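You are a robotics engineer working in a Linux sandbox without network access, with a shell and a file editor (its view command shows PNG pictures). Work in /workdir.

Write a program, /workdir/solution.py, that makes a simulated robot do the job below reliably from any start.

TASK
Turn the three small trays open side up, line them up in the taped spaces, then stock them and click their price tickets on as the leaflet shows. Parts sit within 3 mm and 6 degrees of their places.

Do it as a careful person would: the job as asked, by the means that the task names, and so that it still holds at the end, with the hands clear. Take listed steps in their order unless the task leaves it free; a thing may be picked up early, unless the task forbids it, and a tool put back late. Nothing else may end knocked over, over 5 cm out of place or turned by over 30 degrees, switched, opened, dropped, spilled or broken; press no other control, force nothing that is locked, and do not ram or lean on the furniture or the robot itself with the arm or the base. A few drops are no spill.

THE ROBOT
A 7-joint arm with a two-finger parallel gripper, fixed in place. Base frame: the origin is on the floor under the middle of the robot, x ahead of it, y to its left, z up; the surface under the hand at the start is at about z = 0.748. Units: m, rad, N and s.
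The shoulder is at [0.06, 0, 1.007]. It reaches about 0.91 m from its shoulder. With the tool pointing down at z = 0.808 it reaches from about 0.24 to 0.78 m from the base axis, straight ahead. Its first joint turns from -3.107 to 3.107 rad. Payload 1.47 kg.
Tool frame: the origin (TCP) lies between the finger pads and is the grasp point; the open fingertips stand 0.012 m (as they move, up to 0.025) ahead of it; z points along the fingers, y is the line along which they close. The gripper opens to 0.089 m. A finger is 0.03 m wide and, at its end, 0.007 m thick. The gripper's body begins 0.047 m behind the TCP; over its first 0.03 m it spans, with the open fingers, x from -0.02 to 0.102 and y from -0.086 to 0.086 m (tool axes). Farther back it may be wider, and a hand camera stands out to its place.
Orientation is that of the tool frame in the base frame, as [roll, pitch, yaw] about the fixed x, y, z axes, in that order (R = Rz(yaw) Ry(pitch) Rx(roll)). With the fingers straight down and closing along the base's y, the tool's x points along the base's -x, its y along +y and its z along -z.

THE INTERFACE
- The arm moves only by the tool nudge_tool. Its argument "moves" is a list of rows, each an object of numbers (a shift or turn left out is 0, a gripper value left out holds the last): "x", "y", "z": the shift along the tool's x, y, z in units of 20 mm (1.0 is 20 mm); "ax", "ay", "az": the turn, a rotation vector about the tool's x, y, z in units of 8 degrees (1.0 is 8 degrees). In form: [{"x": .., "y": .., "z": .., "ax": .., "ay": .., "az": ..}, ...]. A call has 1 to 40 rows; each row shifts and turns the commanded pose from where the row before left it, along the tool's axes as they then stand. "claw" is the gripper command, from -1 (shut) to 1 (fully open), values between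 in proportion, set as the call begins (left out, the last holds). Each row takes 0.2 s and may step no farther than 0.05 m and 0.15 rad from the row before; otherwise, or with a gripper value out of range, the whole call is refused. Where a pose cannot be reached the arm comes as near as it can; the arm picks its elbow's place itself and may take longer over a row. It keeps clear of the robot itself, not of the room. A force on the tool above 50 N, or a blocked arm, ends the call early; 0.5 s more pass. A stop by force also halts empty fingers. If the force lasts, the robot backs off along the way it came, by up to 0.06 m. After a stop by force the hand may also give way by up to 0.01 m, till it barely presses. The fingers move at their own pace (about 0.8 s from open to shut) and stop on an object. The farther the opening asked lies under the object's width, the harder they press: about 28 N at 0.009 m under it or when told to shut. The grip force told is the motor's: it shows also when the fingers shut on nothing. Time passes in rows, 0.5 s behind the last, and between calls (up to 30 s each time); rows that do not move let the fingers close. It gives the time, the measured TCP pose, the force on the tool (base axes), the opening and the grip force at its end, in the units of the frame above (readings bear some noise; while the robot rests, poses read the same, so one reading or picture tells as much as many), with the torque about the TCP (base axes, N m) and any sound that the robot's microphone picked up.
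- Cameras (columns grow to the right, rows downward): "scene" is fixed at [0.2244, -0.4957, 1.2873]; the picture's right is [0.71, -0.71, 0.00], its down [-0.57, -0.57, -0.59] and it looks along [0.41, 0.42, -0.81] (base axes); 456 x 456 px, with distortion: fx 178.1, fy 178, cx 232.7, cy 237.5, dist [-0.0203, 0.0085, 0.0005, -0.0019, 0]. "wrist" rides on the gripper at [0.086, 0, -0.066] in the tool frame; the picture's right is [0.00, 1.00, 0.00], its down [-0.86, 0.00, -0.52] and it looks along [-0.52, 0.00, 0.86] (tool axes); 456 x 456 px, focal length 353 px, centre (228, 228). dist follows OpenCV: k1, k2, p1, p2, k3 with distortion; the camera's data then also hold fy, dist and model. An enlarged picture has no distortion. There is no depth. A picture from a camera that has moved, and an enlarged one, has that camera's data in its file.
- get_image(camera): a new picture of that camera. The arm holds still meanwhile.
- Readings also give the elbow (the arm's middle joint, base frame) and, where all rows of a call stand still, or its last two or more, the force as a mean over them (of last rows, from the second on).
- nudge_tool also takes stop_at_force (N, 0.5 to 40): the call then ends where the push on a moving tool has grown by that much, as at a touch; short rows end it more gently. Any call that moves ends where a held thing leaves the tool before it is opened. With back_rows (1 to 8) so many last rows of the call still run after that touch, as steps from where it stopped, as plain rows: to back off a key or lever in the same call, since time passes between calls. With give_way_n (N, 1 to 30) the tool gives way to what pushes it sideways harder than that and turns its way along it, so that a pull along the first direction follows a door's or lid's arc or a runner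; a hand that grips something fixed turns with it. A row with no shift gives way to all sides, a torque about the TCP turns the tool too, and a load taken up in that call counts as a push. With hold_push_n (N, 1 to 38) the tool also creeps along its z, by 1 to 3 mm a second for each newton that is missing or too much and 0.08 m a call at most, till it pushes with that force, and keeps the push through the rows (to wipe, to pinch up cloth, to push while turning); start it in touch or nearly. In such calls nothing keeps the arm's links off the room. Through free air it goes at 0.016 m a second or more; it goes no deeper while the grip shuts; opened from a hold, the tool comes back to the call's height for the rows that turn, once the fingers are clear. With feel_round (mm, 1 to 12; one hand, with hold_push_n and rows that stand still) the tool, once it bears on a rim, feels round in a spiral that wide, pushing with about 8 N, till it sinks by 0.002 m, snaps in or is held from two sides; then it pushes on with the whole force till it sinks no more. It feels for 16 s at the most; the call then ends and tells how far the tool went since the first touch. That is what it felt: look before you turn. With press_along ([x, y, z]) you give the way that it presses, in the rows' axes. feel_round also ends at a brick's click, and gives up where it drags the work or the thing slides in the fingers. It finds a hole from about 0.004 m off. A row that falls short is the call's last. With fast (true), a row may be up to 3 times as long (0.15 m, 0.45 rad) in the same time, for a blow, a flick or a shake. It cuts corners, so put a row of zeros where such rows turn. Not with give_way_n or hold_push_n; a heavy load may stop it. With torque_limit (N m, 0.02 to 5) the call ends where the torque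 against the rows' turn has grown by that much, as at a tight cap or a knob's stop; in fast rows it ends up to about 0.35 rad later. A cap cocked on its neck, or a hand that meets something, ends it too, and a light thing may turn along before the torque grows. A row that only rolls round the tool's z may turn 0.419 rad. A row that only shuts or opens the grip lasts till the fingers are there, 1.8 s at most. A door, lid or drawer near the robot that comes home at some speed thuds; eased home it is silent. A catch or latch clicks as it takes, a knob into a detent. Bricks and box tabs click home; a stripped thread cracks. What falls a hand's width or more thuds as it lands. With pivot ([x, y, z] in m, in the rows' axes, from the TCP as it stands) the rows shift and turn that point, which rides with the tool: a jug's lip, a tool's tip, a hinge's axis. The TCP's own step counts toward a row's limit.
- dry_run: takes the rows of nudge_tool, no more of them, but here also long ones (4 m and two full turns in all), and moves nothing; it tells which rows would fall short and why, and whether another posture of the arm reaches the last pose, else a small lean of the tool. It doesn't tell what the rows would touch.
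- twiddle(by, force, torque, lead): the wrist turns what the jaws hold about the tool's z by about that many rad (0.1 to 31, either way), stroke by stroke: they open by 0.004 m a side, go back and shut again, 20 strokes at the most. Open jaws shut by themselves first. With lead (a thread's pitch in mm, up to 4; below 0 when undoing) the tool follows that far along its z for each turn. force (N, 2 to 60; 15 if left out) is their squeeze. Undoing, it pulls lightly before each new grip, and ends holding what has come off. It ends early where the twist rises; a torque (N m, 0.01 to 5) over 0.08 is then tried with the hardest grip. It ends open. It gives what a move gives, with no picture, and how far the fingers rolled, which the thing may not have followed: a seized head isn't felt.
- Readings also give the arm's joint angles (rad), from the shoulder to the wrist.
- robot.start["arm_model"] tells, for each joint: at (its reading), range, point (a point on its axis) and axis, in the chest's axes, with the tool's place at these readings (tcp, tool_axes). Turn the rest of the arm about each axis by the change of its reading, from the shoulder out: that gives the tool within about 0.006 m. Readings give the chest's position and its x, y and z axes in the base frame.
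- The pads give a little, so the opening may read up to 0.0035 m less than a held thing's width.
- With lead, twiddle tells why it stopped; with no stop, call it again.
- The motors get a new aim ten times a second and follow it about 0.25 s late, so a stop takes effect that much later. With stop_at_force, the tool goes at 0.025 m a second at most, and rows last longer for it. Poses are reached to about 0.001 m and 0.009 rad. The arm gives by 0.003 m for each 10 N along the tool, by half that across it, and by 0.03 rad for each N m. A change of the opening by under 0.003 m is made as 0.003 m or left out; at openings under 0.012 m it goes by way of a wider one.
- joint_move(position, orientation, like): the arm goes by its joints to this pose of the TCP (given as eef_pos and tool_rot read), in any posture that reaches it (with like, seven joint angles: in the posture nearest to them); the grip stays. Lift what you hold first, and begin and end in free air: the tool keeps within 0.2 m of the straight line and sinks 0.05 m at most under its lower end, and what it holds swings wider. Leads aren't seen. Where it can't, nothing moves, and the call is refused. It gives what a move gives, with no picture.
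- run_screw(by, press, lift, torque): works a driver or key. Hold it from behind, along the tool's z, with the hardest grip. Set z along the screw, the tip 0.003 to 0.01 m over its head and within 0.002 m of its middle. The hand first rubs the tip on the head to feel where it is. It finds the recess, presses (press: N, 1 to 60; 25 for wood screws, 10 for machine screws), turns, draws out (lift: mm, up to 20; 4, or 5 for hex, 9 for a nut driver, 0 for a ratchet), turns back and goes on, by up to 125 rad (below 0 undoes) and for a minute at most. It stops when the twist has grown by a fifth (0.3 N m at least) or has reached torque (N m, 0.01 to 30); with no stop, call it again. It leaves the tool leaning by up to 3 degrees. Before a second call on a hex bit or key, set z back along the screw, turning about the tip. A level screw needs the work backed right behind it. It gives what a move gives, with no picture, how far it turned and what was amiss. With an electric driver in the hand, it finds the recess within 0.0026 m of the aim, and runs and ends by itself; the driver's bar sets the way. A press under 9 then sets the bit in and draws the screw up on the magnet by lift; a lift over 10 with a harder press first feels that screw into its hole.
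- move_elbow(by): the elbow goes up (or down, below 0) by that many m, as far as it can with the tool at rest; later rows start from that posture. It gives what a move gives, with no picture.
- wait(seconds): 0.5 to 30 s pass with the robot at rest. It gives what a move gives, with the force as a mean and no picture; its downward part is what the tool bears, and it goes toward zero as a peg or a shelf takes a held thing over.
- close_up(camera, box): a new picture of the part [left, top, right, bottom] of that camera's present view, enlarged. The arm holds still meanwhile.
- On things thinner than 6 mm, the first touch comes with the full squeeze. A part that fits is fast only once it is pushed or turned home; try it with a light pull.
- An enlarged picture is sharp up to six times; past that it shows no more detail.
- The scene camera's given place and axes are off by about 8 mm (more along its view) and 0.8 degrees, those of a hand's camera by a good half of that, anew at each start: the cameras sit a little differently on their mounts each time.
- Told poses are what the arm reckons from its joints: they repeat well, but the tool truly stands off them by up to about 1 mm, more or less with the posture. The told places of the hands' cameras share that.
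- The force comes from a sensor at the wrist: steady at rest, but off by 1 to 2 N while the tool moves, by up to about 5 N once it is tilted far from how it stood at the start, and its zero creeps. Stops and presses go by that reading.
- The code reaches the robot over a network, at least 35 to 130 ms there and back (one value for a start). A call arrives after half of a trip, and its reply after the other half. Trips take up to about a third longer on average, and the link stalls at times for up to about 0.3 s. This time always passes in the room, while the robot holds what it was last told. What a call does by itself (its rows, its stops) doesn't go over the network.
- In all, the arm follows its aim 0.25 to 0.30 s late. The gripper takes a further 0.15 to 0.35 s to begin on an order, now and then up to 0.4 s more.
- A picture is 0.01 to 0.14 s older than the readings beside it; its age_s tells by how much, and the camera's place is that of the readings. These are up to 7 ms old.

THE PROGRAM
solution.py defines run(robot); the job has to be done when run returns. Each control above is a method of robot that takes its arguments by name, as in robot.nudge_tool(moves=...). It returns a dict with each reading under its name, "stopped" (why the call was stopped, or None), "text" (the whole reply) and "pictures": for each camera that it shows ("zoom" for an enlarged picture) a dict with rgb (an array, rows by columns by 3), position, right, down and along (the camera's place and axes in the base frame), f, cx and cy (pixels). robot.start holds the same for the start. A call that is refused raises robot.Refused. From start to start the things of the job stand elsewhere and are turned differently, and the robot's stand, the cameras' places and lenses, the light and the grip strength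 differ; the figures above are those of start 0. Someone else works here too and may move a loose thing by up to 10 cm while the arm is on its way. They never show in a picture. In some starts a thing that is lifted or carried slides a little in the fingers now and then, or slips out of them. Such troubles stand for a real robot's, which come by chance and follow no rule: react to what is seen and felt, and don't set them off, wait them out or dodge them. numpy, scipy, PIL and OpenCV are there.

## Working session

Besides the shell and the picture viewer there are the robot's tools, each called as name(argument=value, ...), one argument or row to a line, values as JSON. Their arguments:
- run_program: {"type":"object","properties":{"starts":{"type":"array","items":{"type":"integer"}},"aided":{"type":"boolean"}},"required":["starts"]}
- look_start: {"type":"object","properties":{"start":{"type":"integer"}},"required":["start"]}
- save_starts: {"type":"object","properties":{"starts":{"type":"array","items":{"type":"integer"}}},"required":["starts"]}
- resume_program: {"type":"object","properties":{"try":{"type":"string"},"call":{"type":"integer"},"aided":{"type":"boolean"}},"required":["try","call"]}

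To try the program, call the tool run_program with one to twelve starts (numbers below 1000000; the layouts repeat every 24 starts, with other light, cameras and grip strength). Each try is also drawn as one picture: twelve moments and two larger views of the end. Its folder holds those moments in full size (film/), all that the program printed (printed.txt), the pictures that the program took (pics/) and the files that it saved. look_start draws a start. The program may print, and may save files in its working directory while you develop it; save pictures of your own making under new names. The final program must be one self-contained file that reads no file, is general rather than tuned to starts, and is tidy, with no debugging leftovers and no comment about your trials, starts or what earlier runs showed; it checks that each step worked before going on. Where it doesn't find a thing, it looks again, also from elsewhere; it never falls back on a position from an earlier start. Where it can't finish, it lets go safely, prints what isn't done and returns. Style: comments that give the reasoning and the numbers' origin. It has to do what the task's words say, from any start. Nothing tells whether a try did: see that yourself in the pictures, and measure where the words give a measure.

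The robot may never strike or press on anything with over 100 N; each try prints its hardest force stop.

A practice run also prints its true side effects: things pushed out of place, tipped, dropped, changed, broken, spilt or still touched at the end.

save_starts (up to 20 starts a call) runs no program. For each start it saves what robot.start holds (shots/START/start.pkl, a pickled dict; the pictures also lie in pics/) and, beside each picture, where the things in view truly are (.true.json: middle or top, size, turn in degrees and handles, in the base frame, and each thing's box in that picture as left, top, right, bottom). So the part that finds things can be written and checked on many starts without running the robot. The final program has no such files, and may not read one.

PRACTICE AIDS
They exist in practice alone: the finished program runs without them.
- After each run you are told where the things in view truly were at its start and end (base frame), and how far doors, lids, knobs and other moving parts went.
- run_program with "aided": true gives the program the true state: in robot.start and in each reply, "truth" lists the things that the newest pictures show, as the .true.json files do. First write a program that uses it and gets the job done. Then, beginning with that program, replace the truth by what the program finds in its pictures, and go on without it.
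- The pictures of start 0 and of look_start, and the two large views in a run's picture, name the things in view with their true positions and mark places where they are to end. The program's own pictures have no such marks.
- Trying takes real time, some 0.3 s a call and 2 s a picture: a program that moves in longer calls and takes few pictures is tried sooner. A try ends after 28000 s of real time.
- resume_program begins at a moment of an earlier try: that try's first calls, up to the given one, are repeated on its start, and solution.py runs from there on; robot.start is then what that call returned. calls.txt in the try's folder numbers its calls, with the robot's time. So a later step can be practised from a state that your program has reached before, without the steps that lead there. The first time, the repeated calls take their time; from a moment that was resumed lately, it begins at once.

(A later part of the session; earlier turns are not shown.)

```bash
cd /workdir; ls; ls runs | tail -30; wc -l src/*
```

```text
data
dev
old
pics
runs
shots
solution.py
src
src_v1
src_v2
src_v3
src_v4
src_v5
src_v6
start0
tmp
055_start18
055_start2
055_start4
055_start5
055_start6
055_start7
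056_start24
056_start25
056_start26
056_start27
056_start28
056_start29
056_start30
056_start31
056_start32
056_start33
056_start34
056_start35
057_start36
057_start37
057_start38
057_start39
057_start40
057_start41
057_start42
057_start43
057_start50
057_start52
057_start59
057_start61
   265 src/a_head.py
   639 src/b_vision.py
   179 src/c_arm.py
   458 src/d_scene.py
   250 src/e_plan.py
   247 src/f_trays.py
   100 src/g_cartons.py
   180 src/h_tickets.py
   163 src/i_mishaps.py
    43 src/z_run.py
  2524 total
```

```bash
cd /workdir; for s in 42 43; do echo == $s; ls runs/057_start$s | head -30; cat runs/057_start$s/printed.txt | head -40; done
```

```text
== 42
calls.txt
film
film.png
log.txt
n0030.jpg
n0030.pkl
n0032.jpg
n0032.pkl
n0034.jpg
n0034.pkl
n0036.jpg
n0036.pkl
n0038.jpg
n0038.pkl
n0040.jpg
n0040.pkl
n0042.jpg
n0042.pkl
n0051.jpg
n0051.pkl
n0054.jpg
n0054.pkl
n0063.jpg
n0063.pkl
n0066.jpg
n0066.pkl
n0076.jpg
n0076.pkl
n0086.jpg
n0086.pkl
Trying to turn the tray for the yellow cartons: the tray's wall isn't between the fingers.
Trying to turn the tray for the yellow cartons: the tray of the yellow space isn't to be seen.
Trying to turn the tray for the yellow cartons: the tray of the yellow space isn't to be seen.
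Trying to turn the tray for the yellow cartons: the tray of the yellow space isn't to be seen.
Trying to turn the tray for the yellow cartons: the tray of the yellow space isn't to be seen.
Trying to turn the tray for the yellow cartons: the tray of the yellow space isn't to be seen.
Trying to turn the tray for the yellow cartons: the tray of the yellow space isn't to be seen.
Trying to turn the tray for the yellow cartons: the tray of the yellow space isn't to be seen.
Trying to turn the tray for the yellow cartons: the tray of the yellow space isn't to be seen.
Trying to turn the tray for the yellow cartons: the tray of the yellow space isn't to be seen.
Not done: turn the tray for the yellow cartons; turn the tray for the green cartons; turn the tray for the blue cartons; line up the tray for the green cartons; line up the tray for the yellow cartons; line up the tray for the blue cartons; stock the green cartons; stock the yellow cartons; stock the blue cartons; click the green ticket on; click the yellow ticket on; click the blue ticket on; check the green cartons and their tray; check the yellow cartons and their tray; check the blue cartons and their tray.
== 43
calls.txt
film
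film.png
log.txt
n0029.jpg
n0029.pkl
n0031.jpg
n0031.pkl
n0033.jpg
n0033.pkl
n0035.jpg
n0035.pkl
n0037.jpg
n0037.pkl
n0039.jpg
n0039.pkl
n0041.jpg
n0041.pkl
n0050.jpg
n0050.pkl
n0053.jpg
n0053.pkl
n0062.jpg
n0062.pkl
n0065.jpg
n0065.pkl
n0075.jpg
n0075.pkl
n0077.jpg
n0077.pkl
Trying to turn the tray for the green cartons: the tray's wall isn't between the fingers.
Trying to turn the tray for the green cartons: the tray of the green space isn't to be seen.
Trying to turn the tray for the green cartons: the tray of the green space isn't to be seen.
Trying to turn the tray for the green cartons: the tray of the green space isn't to be seen.
Trying to turn the tray for the green cartons: the tray of the green space isn't to be seen.
Trying to turn the tray for the green cartons: the tray of the green space isn't to be seen.
Trying to turn the tray for the green cartons: the tray of the green space isn't to be seen.
Trying to turn the tray for the green cartons: the tray of the green space isn't to be seen.
Trying to turn the tray for the green cartons: the tray of the green space isn't to be seen.
Trying to turn the tray for the green cartons: the tray of the green space isn't to be seen.
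Not done: turn the tray for the green cartons; turn the tray for the blue cartons; line up the tray for the green cartons; line up the tray for the yellow cartons; line up the tray for the blue cartons; stock the green cartons; stock the yellow cartons; stock the blue cartons; click the green ticket on; click the yellow ticket on; click the blue ticket on; check the green cartons and their tray; check the yellow cartons and their tray; check the blue cartons and their tray.
```

```bash
cd /workdir; cat src/f_trays.py; cat src/c_arm.py
```

```text
# ----------------------------------------------------------------------------------- the trays

# An upturned tray stands on its handles, so its long rims are 14 mm off the plate. One finger goes
# under the far rim and levers it up while the studs hold the near rim; the other finger then shuts
# on the wall, and the hand swings the tray over.
STAGE_X = STUD_X + 0.094            # the tray's middle for that: its rim 9 mm from the studs
RIM_DEPTH = 0.022                   # how far the fingers reach over the rim
# The tray's angle, the hand's pitch (degrees), and how far the finger has been pushed in.
LEVER = ((5, 50, 0.002), (10, 48, 0.004), (15, 46, 0.008), (22, 43, 0.016), (30, 39, 0.022),
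         (40, 34, 0.025), (50, 30, 0.025))
# The hand then shuts in steps: its opening, and how much nearer the rim comes as the tray rears up.
SHUT = ((0.062, 0.010), (0.036, 0.020))
WALL = 0.004                        # the opening that is shut on the wall, rim and all
# As steep as leaves the upper finger 4 mm over the tray: the hand then clears the cartons behind.
HOOK_PITCH, HOOK_HEIGHT = 51, 0.0078


def see_tray(scene, colour):
    """Looks at the tray of that space from above. If it doesn't show well there, it is sought
    from three sides, and then looked at where it is."""
    tray = scene.all("tray", colour)[0]
    for distance in (0.38, 0.46):
        views = [scene.view(tray.place + 0.01 * X, 0.33)]
        found = refine(tray, views, reaches=FINE)
        if found.quality < 0.85:
            found = find_tray(views, tray.place, 0.1)
        if not found or found.quality < 0.8:
            views += [scene.view(tray.place, distance, leaned(Z, side * DEG, 15 * DEG))
                      for side in (90, 200, 340)]
            found = find_tray(views, tray.place, 0.12)
        if found:
            moved, frame = apart(found.frame, tray.frame), facing(found.frame, scene.plate)
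            tray = scene.renew(tray, replace(found, colour=colour, frame=frame))
            LOG('seen', colour, tray.state, (inverse(scene.space(colour)) @ tray.frame)[:3, 3] * 1e3, wrap(yaw_of(tray.frame) - yaw_of(scene.plate), np.pi) / DEG, tray.quality, len(views), np.arccos(tray.frame[2, 2]) / DEG)
            if moved < 0.04:
                break
    if not found:
        raise Trouble(f"the tray of the {colour} space isn't to be seen")
    scene.notice(views[0])
    return tray


def approach(scene, plans, *but):
    """A plan is a path for the tool, and the hand's opening at each of its poses. Takes the hand
    to the start of the first plan that is clear, and gives its path. If loose things are in the
    way of all, one of them is set aside."""
    blocked = None
    for path, gaps in plans:
        swept = sum((hand(gap).moved(T) for T, gap in zip(path, gaps)), Solid())
        postures = scene.postures_along(path)
        if postures is not None and swept.spacing(scene.obstacles(*but, *scene.loose())) > 0.001:
            if swept.spacing(scene.obstacles(*but)) > 0.001:
                scene.travel(path[0], postures[0])
                scene.arm.grip(gaps[0])
                return path
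            blocked = blocked or swept
    if blocked:
        make_room(scene, blocked, 0.002)
    raise Trouble("something was in the hand's way" if blocked else "the tray can't be reached")


def hanging(scene, tray):
    """The end (1 or -1) of an upturned tray whose handle has dropped off the plate, or 0."""
    return next((end for end in (1, -1)
                 if apply(tray.frame, Y * end * TRAY_RIM[1])[2] < scene.plate[2, 3] - 0.006), 0)


def lift_handle(scene, tray, end):
    """Gets a dropped handle back on the plate. The fingertips press the tray's end against the
    plate's, and take it up by their friction; at the top it slides in."""
    arm, gap, plans = scene.arm, 0.040, []
    inward = -end * unit(tray.frame[:3, 1] * (1, 1, 0))
    along = np.cross(inward, Z)
    wall = apply(tray.frame, (0, end * 0.1050, TRAY_HEIGHT - 0.024))      # halfway up
    for lean, side in product((0, 10 * DEG, 20 * DEG), (1, -1)):      # leaning, it reaches farther
        upright = tool_pose(wall - inward * FINGER_HALF + Z * fingertip(gap), side * along, -Z)
        start = shifted(about(wall, -along * lean) @ upright, -0.008 * inward)
        plans.append(([shifted(start, 0.08 * Z), start, shifted(start, 0.09 * inward + 0.02 * Z)],
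                      [gap] * 3))
    _, start, _ = approach(scene, plans, *scene.all("tray"))
    if arm.slide(start, step=0.005, stop_at_force=5):
        raise Trouble("the fingers met something beside the tray")
    caught = arm.slide(shifted(start, 0.09 * inward), step=0.002, stop_at_force=4)
    DBG(scene, 'against')
    if caught:
        # The wall leans by 14 degrees; going up at 20 keeps the pressure on.
        top = shifted(arm.tool, 0.022 * Z + 0.009 * inward)
        arm.slide(shifted(arm.tool, 0.001 * inward), top, step=0.002, pressing=True)
        DBG(scene, 'up')
        arm.slide(shifted(top, 0.03 * inward), step=0.003, stop_at_force=6)
        DBG(scene, 'in')
    x, y, _ = tray.place + (arm.tool - start)[:3, 3] - 0.008 * inward
    scene.renew(tray, replace(tray, frame=flat(x, y, scene.plate[2, 3], yaw_of(tray.frame))))
    arm.slide(shifted(arm.tool, 0.07 * Z - 0.01 * inward))


def drag_tray(scene, tray, goal):
    """Presses both open fingertips on an upturned tray and slides it. They hold better on the
    plastic than the tray does on the plate, but creep, so the slide is quick and a little long."""
    way, angle = (goal - tray.frame)[:3, 3], wrap(yaw_of(goal) - yaw_of(tray.frame))
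    more = 0.06 * angle + np.clip(angle, -1.5 * DEG, 1.5 * DEG)
    beyond, plans = shifted(goal, 0.03 * way) @ spun(Z * more), []
    for side in (1, -1):
        touch = tool_pose(Z * (TRAY_HEIGHT + fingertip(OPEN)), -side * Y, -Z)
        start, end = tray.frame @ touch, beyond @ touch
        plans.append(([shifted(start, 0.07 * Z), start, end, shifted(end, 0.07 * Z)], [OPEN] * 4))
    _, start, end, _ = approach(scene, plans, *scene.all("tray"))
    scene.renew(tray, replace(tray, frame=goal))
    press_and_slide(scene.arm, start, end, 6)


def at_rim(frame, point, pitch, gap, camera, depth=0.0):
    """The tool pointing back over a tray and down by `pitch` degrees, with the lower pad's face
    on a point (in the tray's frame) and its tip `depth` past it."""
    z = -np.cos(pitch * DEG) * X - np.sin(pitch * DEG) * Z
    up = np.cross(Y, z)
    return frame @ tool_pose(point + up * gap / 2 - z * (fingertip(gap) - depth), camera * up, z)


def raised_rim(degrees):
    """The far rim of an upturned tray at that angle. The tray first tips over the ends of its
    handles, 22 mm from its middle, and from 14 degrees on over the near rim."""
    half, lean = TRAY_RIM[0], turn(-Y * degrees * DEG)
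    if degrees < 14:
        return lean @ (half + 0.022, 0, HANDLE) - 0.022 * X
    return lean @ (2 * half, 0, 0) - (half + 0.0015) * X


def flip_plan(start, goal, aside, camera):
    """The hand's way for turning a tray over, taking its rim at `aside` from the middle."""
    start, goal = start @ pose(aside * Y), goal @ pose(aside * Y)
    tip = np.array([TRAY_RIM[0] + 0.004, 0, HOOK_HEIGHT])
    path = [at_rim(start, tip + by, HOOK_PITCH + steeper, OPEN, camera)
            for by, steeper in ((0.08 * Z, 8), (0, 0), (-0.011 * X, 0))]
    for angle, pitch, push in LEVER:
        rim = raised_rim(angle) - push * X
        path.append(at_rim(start, rim, pitch, OPEN, camera, 0.011))
    gaps = [OPEN] * len(path) + [gap for gap, _ in SHUT] + [WALL] * 7
    path += [at_rim(start, rim - nearer * X, pitch, gap, camera, 0.011) for gap, nearer in SHUT]
    lifted = shifted(path[-1], 0.032 * Z - 0.005 * start[:3, 0])
    swung = shifted(lifted, 0.01 * Z) @ spun(X * camera * 20 * DEG)
    # The tray hangs nearly level when the hand is 8 degrees past upright.
    down = at_rim(goal, np.array([-0.075, 0, 0.047]), 98, WALL, camera, RIM_DEPTH)
    return path + [lifted, *between(swung, shifted(down, 0.10 * Z), 5), down], gaps


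def flip_tray(scene, tray, goal):
    """Turns an upturned tray over. Where the middle of its rim is out of reach, the rim is taken
    nearer by, but still opposite the studs."""
    arm = scene.arm
    plans = [flip_plan(tray.frame, goal, aside, camera)
             for aside, camera in product((0, -0.02 * np.sign(tray.place[1])), (1, -1))]
    path = approach(scene, plans, tray)
    _, hook, under, *lever, half_shut, shut, lifted, swung, _, _, _, above, down = path
    arm.slide(shifted(hook, 0.012 * Z), step=0.02)
    if arm.slide(hook, step=0.003, stop_at_force=6) and apart(arm.tool, hook) > 0.003:
        raise Trouble("the finger met something beside the tray")
    arm.slide(under, step=0.003)
    arm.slide(*lever, step=0.006)
    DBG(scene, 'levered')
    for (gap, _), T in zip(SHUT, (half_shut, shut)):
        arm.slide(T, step=0.005, claw=arm.claw(gap))
    arm.grip(0)
    # The tray is jammed till it has been lifted. As it snaps flat between the pads, the robot may
    # take it for lost and stop; the opening tells whether it is.
    with suppress(Trouble):
        arm.slide(lifted, step=0.004)
    arm.slide(lifted, step=0.004)
    DBG(scene, 'lifted')
    if not holds(arm, WALL + 0.001):
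        raise Trouble("the tray's wall isn't between the fingers")
    arm.slide(swung, above, step=0.012)
    DBG(scene, 'above')
    arm.slide(shifted(down, 0.018 * Z), step=0.015)
    arm.slide(shifted(down, -0.004 * Z), step=0.002, stop_at_force=3)
    DBG(scene, 'down')
    arm.grip(0.016)
    scene.renew(tray, replace(tray, state="up", frame=goal))
    arm.slide(arm.aim @ pose(-0.07 * Z), step=0.015)


def shift_tray(scene, tray, goal):
    """Pinches a long wall of an upright tray and slides it. An empty one that stands far off is
    lifted, as the studs or the plate's edge may be in its way."""
    arm, opening, plans = scene.arm, 0.018, []
    lift = 0.035 * Z * (not scene.inside(tray) and not near(tray.frame, goal, 0.025, 20))
    for y, half, camera in product((0, 0.03, -0.03), (spun(Z * np.pi), np.eye(4)), (1, -1)):
        rim = np.array([-0.0778, y, 0.047])     # the wall's top, just inside the rim's bead
        wall = at_rim(half, rim, 90 + TRAY_LEAN / DEG, WALL, camera, RIM_DEPTH)
        start, end, back = tray.frame @ wall, goal @ wall, pose(-0.07 * Z)
        path = [start @ back, start, shifted(start, lift), shifted(end, lift), end, end @ back]
        plans.append((path, [opening] * 6))
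    _, start, *way, end, away = approach(scene, plans, tray)
    arm.slide(start @ pose(-0.032 * Z))
    if arm.slide(start, step=0.004, stop_at_force=4):
        raise Trouble("the fingers met something at the tray's wall")
    arm.grip(0)
    DBG(scene, 'pinched')
    if not arm.holding:
        arm.grip(opening)
        raise Trouble("the fingers missed the tray's wall")
    if arm.slide(*way if lift.any() else (), end, step=0.003, stop_at_force=12):
        raise Trouble("the tray is caught on something")
    DBG(scene, 'shifted')
    arm.grip(opening)
    scene.renew(tray, replace(tray, frame=goal))
    arm.slide(away, step=0.015)


def stage(scene, colour):
    """Where an upturned tray is turned over; the outer ones stand 10 mm aside to make room."""
    return scene.space(colour) @ pose((STAGE_X, 0.010 * SPACES[colour], 0))


def stage_tray(scene, colour):
    for degrees in (3, 3, 3, 5, 5, 5):
        tray = see_tray(scene, colour)
        if tray.state == "up" or near(tray.frame, stage(scene, colour), 0.0013 * degrees, degrees):
            return tray
        if hanging(scene, tray):
            lift_handle(scene, tray, hanging(scene, tray))
        else:
            drag_tray(scene, tray, stage(scene, colour))
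    raise Trouble("the tray doesn't slide to where it is to be turned")


def turn_tray(scene, colour):
    for _ in range(3):
        tray = stage_tray(scene, colour)
        if tray.state == "up":
            return
        flip_tray(scene, tray, scene.space(colour))
    raise Trouble("the tray doesn't turn over")


def line_up_tray(scene, colour, allowed=0.0016):
    """The tray has to be within 3 mm, and pictures are true to about half a millimetre."""
    for allowed in (allowed, allowed, 0.0022, 0.0024, 0.0024):
        tray = see_tray(scene, colour)
        if tray.state == "down":
            turn_tray(scene, colour)
        elif near(tray.frame, scene.space(colour), allowed, 1.2):
            return
        else:
            shift_tray(scene, tray, scene.space(colour))
    raise Trouble("the tray doesn't come to its space")

# ----------------------------------------------------------------------------------- the arm

class Kinematics:
    """The arm's joints, from the model that the robot tells. A posture is seven joint angles."""
    # Elbow up and wrist unrolled, as the arm stands over the bench; the others vary the wrist.
    SEEDS = np.array([(0, 0.1, 0, 1.6, q5, q6, q7) for q7 in (-2.4, -0.8, 0.8, 2.4)
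                      for q5, q6 in ((0, 1.4), (-1.1, 1.0), (1.1, 1.0), (0, -0.4))])

    def __init__(self, start):
        model, self.shoulder = start["arm_model"], np.array(start["chest position"])
        self.zero = np.array(model["at"])
        self.low, self.high = np.array(model["range"], float).T
        self.low[4], self.high[4] = -2.0, 2.0       # a wrist that flips swings the hand wide
        self.points, self.axes = model["point"] + self.shoulder, unit(np.array(model["axis"]))
        self.tool = pose(model["tcp"] + self.shoulder, np.array(model["tool_axes"]).T)
        self.shoulder = self.points[0]
        self.cross = np.cross(np.eye(3), self.axes[:, None])

    def forward(self, postures):
        """For each posture: the tool's pose, and a point on each joint's axis and its direction."""
        angles = (np.atleast_2d(postures) - self.zero).T[..., None, None]
        steps = np.tile(np.eye(4), angles.shape[:2] + (1, 1))
        steps[..., :3, :3] += (np.sin(angles) * self.cross[:, None]
                               + (1 - np.cos(angles)) * (self.cross @ self.cross)[:, None])
        pivots = self.points[:, None, :, None]
        steps[..., :3, 3:] = pivots - steps[..., :3, :3] @ pivots
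        for i in range(1, 7):
            steps[i] = steps[i - 1] @ steps[i]
        points = steps[..., :3, :3] @ pivots + steps[..., :3, 3:]
        axes = steps[..., :3, :3] @ self.axes[:, None, :, None]
        return steps[6] @ self.tool, points[..., 0].swapaxes(0, 1), axes[..., 0].swapaxes(0, 1)

    def in_reach(self, T):
        """The wrist lies 0.247 behind the TCP and 0.076 to any side. Upper arm and forearm add up
        to 0.649, of which 12 mm are kept back: near full stretch the arm moves badly."""
        x, y, z = apply(inverse(T), self.shoulder)
        return np.hypot(np.hypot(x, y) - 0.076, z + 0.247) < 0.637

    def solve(self, poses, postures):
        """Damped Newton steps from the given postures. Gives postures and which of them arrived."""
        q = np.array(np.atleast_2d(postures), float)
        for _ in range(30):
            tool, points, axes = self.forward(q)
            spin = np.cross(tool[:, :3, :3], poses[..., :3, :3], axis=-2).sum(-1) / 2
            miss = np.c_[poses[..., :3, 3] - tool[:, :3, 3], 0.3 * spin]
            arrived = np.linalg.norm(miss, axis=1) < 3e-4
            arrived &= np.abs(tool - poses).max((1, 2)) < 0.01      # a half turn has no spin either
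            if arrived.all():
                break
            J = np.concatenate([np.cross(axes, tool[:, None, :3, 3] - points), 0.3 * axes], 2)
            damped = J.swapaxes(1, 2) @ J + 3e-4 * np.eye(6)
            step = (J @ np.linalg.solve(damped, miss[..., None]))[..., 0]
            step /= np.maximum(1, 2 * np.abs(step).max(1, keepdims=True))
            q = np.clip(q + step, self.low + 0.04, self.high - 0.04)
        return q, arrived

    def strain(self, q, near):
        """Low for a posture far from the limits, with the elbow up, the wrist little rolled, and
        not far from `near`."""
        room = np.minimum(q - self.low, self.high - q)
        return (4 * (np.maximum(0, 0.5 - room) ** 2).sum() + 0.3 * q[2] ** 2 + 0.1 * q[4] ** 2
                + 0.04 * np.abs(q - near).sum())

    def postures(self, T, near):
        """The postures that reach a pose, best first."""
        if not self.in_reach(T):
            return []
        seeds = self.SEEDS.copy()
        wrist = apply(T, (0, 0, -0.247)) - self.shoulder
        seeds[:, 0] = np.arctan2(wrist[1], wrist[0])
        q, arrived = self.solve(T, seeds)
        kept = []
        for posture in sorted(q[arrived], key=lambda posture: self.strain(posture, near)):
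            if all(np.abs(posture - other).max() > 1.0 for other in kept):
                kept.append(posture)
        return kept

    def follow(self, posture, poses):
        """The postures along a path that starts near `posture`; None where it can't be followed."""
        path = [posture]
        for T in poses:
            q, arrived = self.solve(T, path[-1])
            if not (self.in_reach(T) and arrived[0]) or np.abs(q[0] - path[-1]).max() > 0.6:
                return None
            path.append(q[0])
        return np.array(path[1:])

    def links(self, postures):
        """Cubes along the arm from the elbow to the last joint. Its links are under 0.1 thick,
        and 0.14 along the sixth joint's axis."""
        _, points, axes = self.forward(postures)
        forearm = np.linspace(points[:, 3], 0.15 * points[:, 3] + 0.85 * points[:, 5], 5)
        wrist = [points[:, 5] + side * axes[:, 5] for side in (0.02, -0.02)]
        places = np.array([*forearm, *wrist, points[:, 6]])
        frames = np.tile(np.eye(4), (places.size // 3, 1, 1))
        frames[:, :3, 3] = places.reshape(-1, 3)
        return Solid(frames, np.full((len(frames), 3), 0.05))


class Arm:
    """The robot's controls. `aim` is the commanded pose, from which rows count; `tool` is the
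    measured one."""

    def __init__(self, robot):
        self.robot, self.model = robot, Kinematics(robot.start)
        self.read(robot.start)
        self.aim, self.opening = self.tool, OPEN

    def read(self, reply):
        axes = Rotation.from_euler("xyz", reply["tool_rot"]).as_matrix()
        self.tool = pose(reply["eef_pos"], axes)
        self.posture, self.gap = np.array(reply["joint angles"]), reply["finger_gap"]
        self.force, self.heard = np.array(reply["wrist_force"]), reply.get("heard")
        self.holding = reply["finger_force"] > 5 and self.gap > 0.001
        self.short = "out of reach" in reply["text"]
        return reply["stopped"]

    def call(self, control, **arguments):
        try:
            return self.read(control(**arguments))
        except self.robot.Refused as refusal:
            raise Trouble(f"the robot refused a move: {refusal}") from None

    def rows(self, stops, step, angle):
        """Rows (in units of 20 mm and 8 degrees) along straight lines through the stops, each at
        most `step` long and turning by at most `angle`."""
        rows = []
        for start, stop in zip([self.aim, *stops], stops):
            spin = twist(start, stop)
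            count = 1 + int(max(apart(start, stop) / step, np.linalg.norm(spin) / angle))
            for T in between(start, stop, count + 1)[:-1]:
                shift = (stop - start)[:3, 3] @ T[:3, :3] / 0.02
                values = np.r_[shift, spin / (8 * DEG)] / count
                rows.append(dict(zip(("x", "y", "z", "ax", "ay", "az"), values.tolist())))
        return rows

    def slide(self, *stops, step=0.03, pressing=False, **options):
        """Moves in straight lines, by `step` every 0.2 s. Gives whether a touch that was asked for
        ended the move. While `pressing`, the tool is expected to stay behind its aim."""
        rows = self.rows(stops, step, min(8 * step, 0.13))
        for first in range(0, len(rows), 40):
            stopped = self.call(self.robot.nudge_tool, moves=rows[first:first + 40], **options)
            if stopped or self.short:
                break
        self.aim = self.tool if stopped or self.short else stops[-1]
        if stopped and "stop_at_force" in options:
            return True
        allowed = 0.004 if self.short else np.inf if pressing else 0.008
        if stopped or apart(self.tool, stops[-1]) > allowed:
            raise Trouble(stopped or "the tool hasn't got where it was sent")
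        return False

    def swing(self, T, posture):
        """Moves by the joints, through free air. If the robot finds no way, the tool is led along
        the path that it would take with the joints moving evenly."""
        angles = Rotation.from_matrix(T[:3, :3]).as_euler("xyz")
        try:
            stopped = self.call(self.robot.joint_move, position=T[:3, 3].tolist(),
                                orientation=angles.tolist(), like=posture.tolist())
        except Trouble:
            LOG('REFUSED', self.posture, posture)
            self.slide(*self.model.forward(np.linspace(self.posture, posture, 9)[1:-1])[0], T)
            return
        self.aim = self.tool if stopped else T
        if stopped:
            raise Trouble(stopped)

    def claw(self, opening):
        self.opening = round(opening, 4)
        return float(np.clip(2 * opening / 0.089 - 1, -1, 1))

    def grip(self, opening):
        if round(opening, 4) != self.opening:
            self.call(self.robot.nudge_tool, moves=[{}], claw=self.claw(opening))

    def picture(self):
        return self.robot.get_image(camera="wrist")["pictures"]["wrist"]
```

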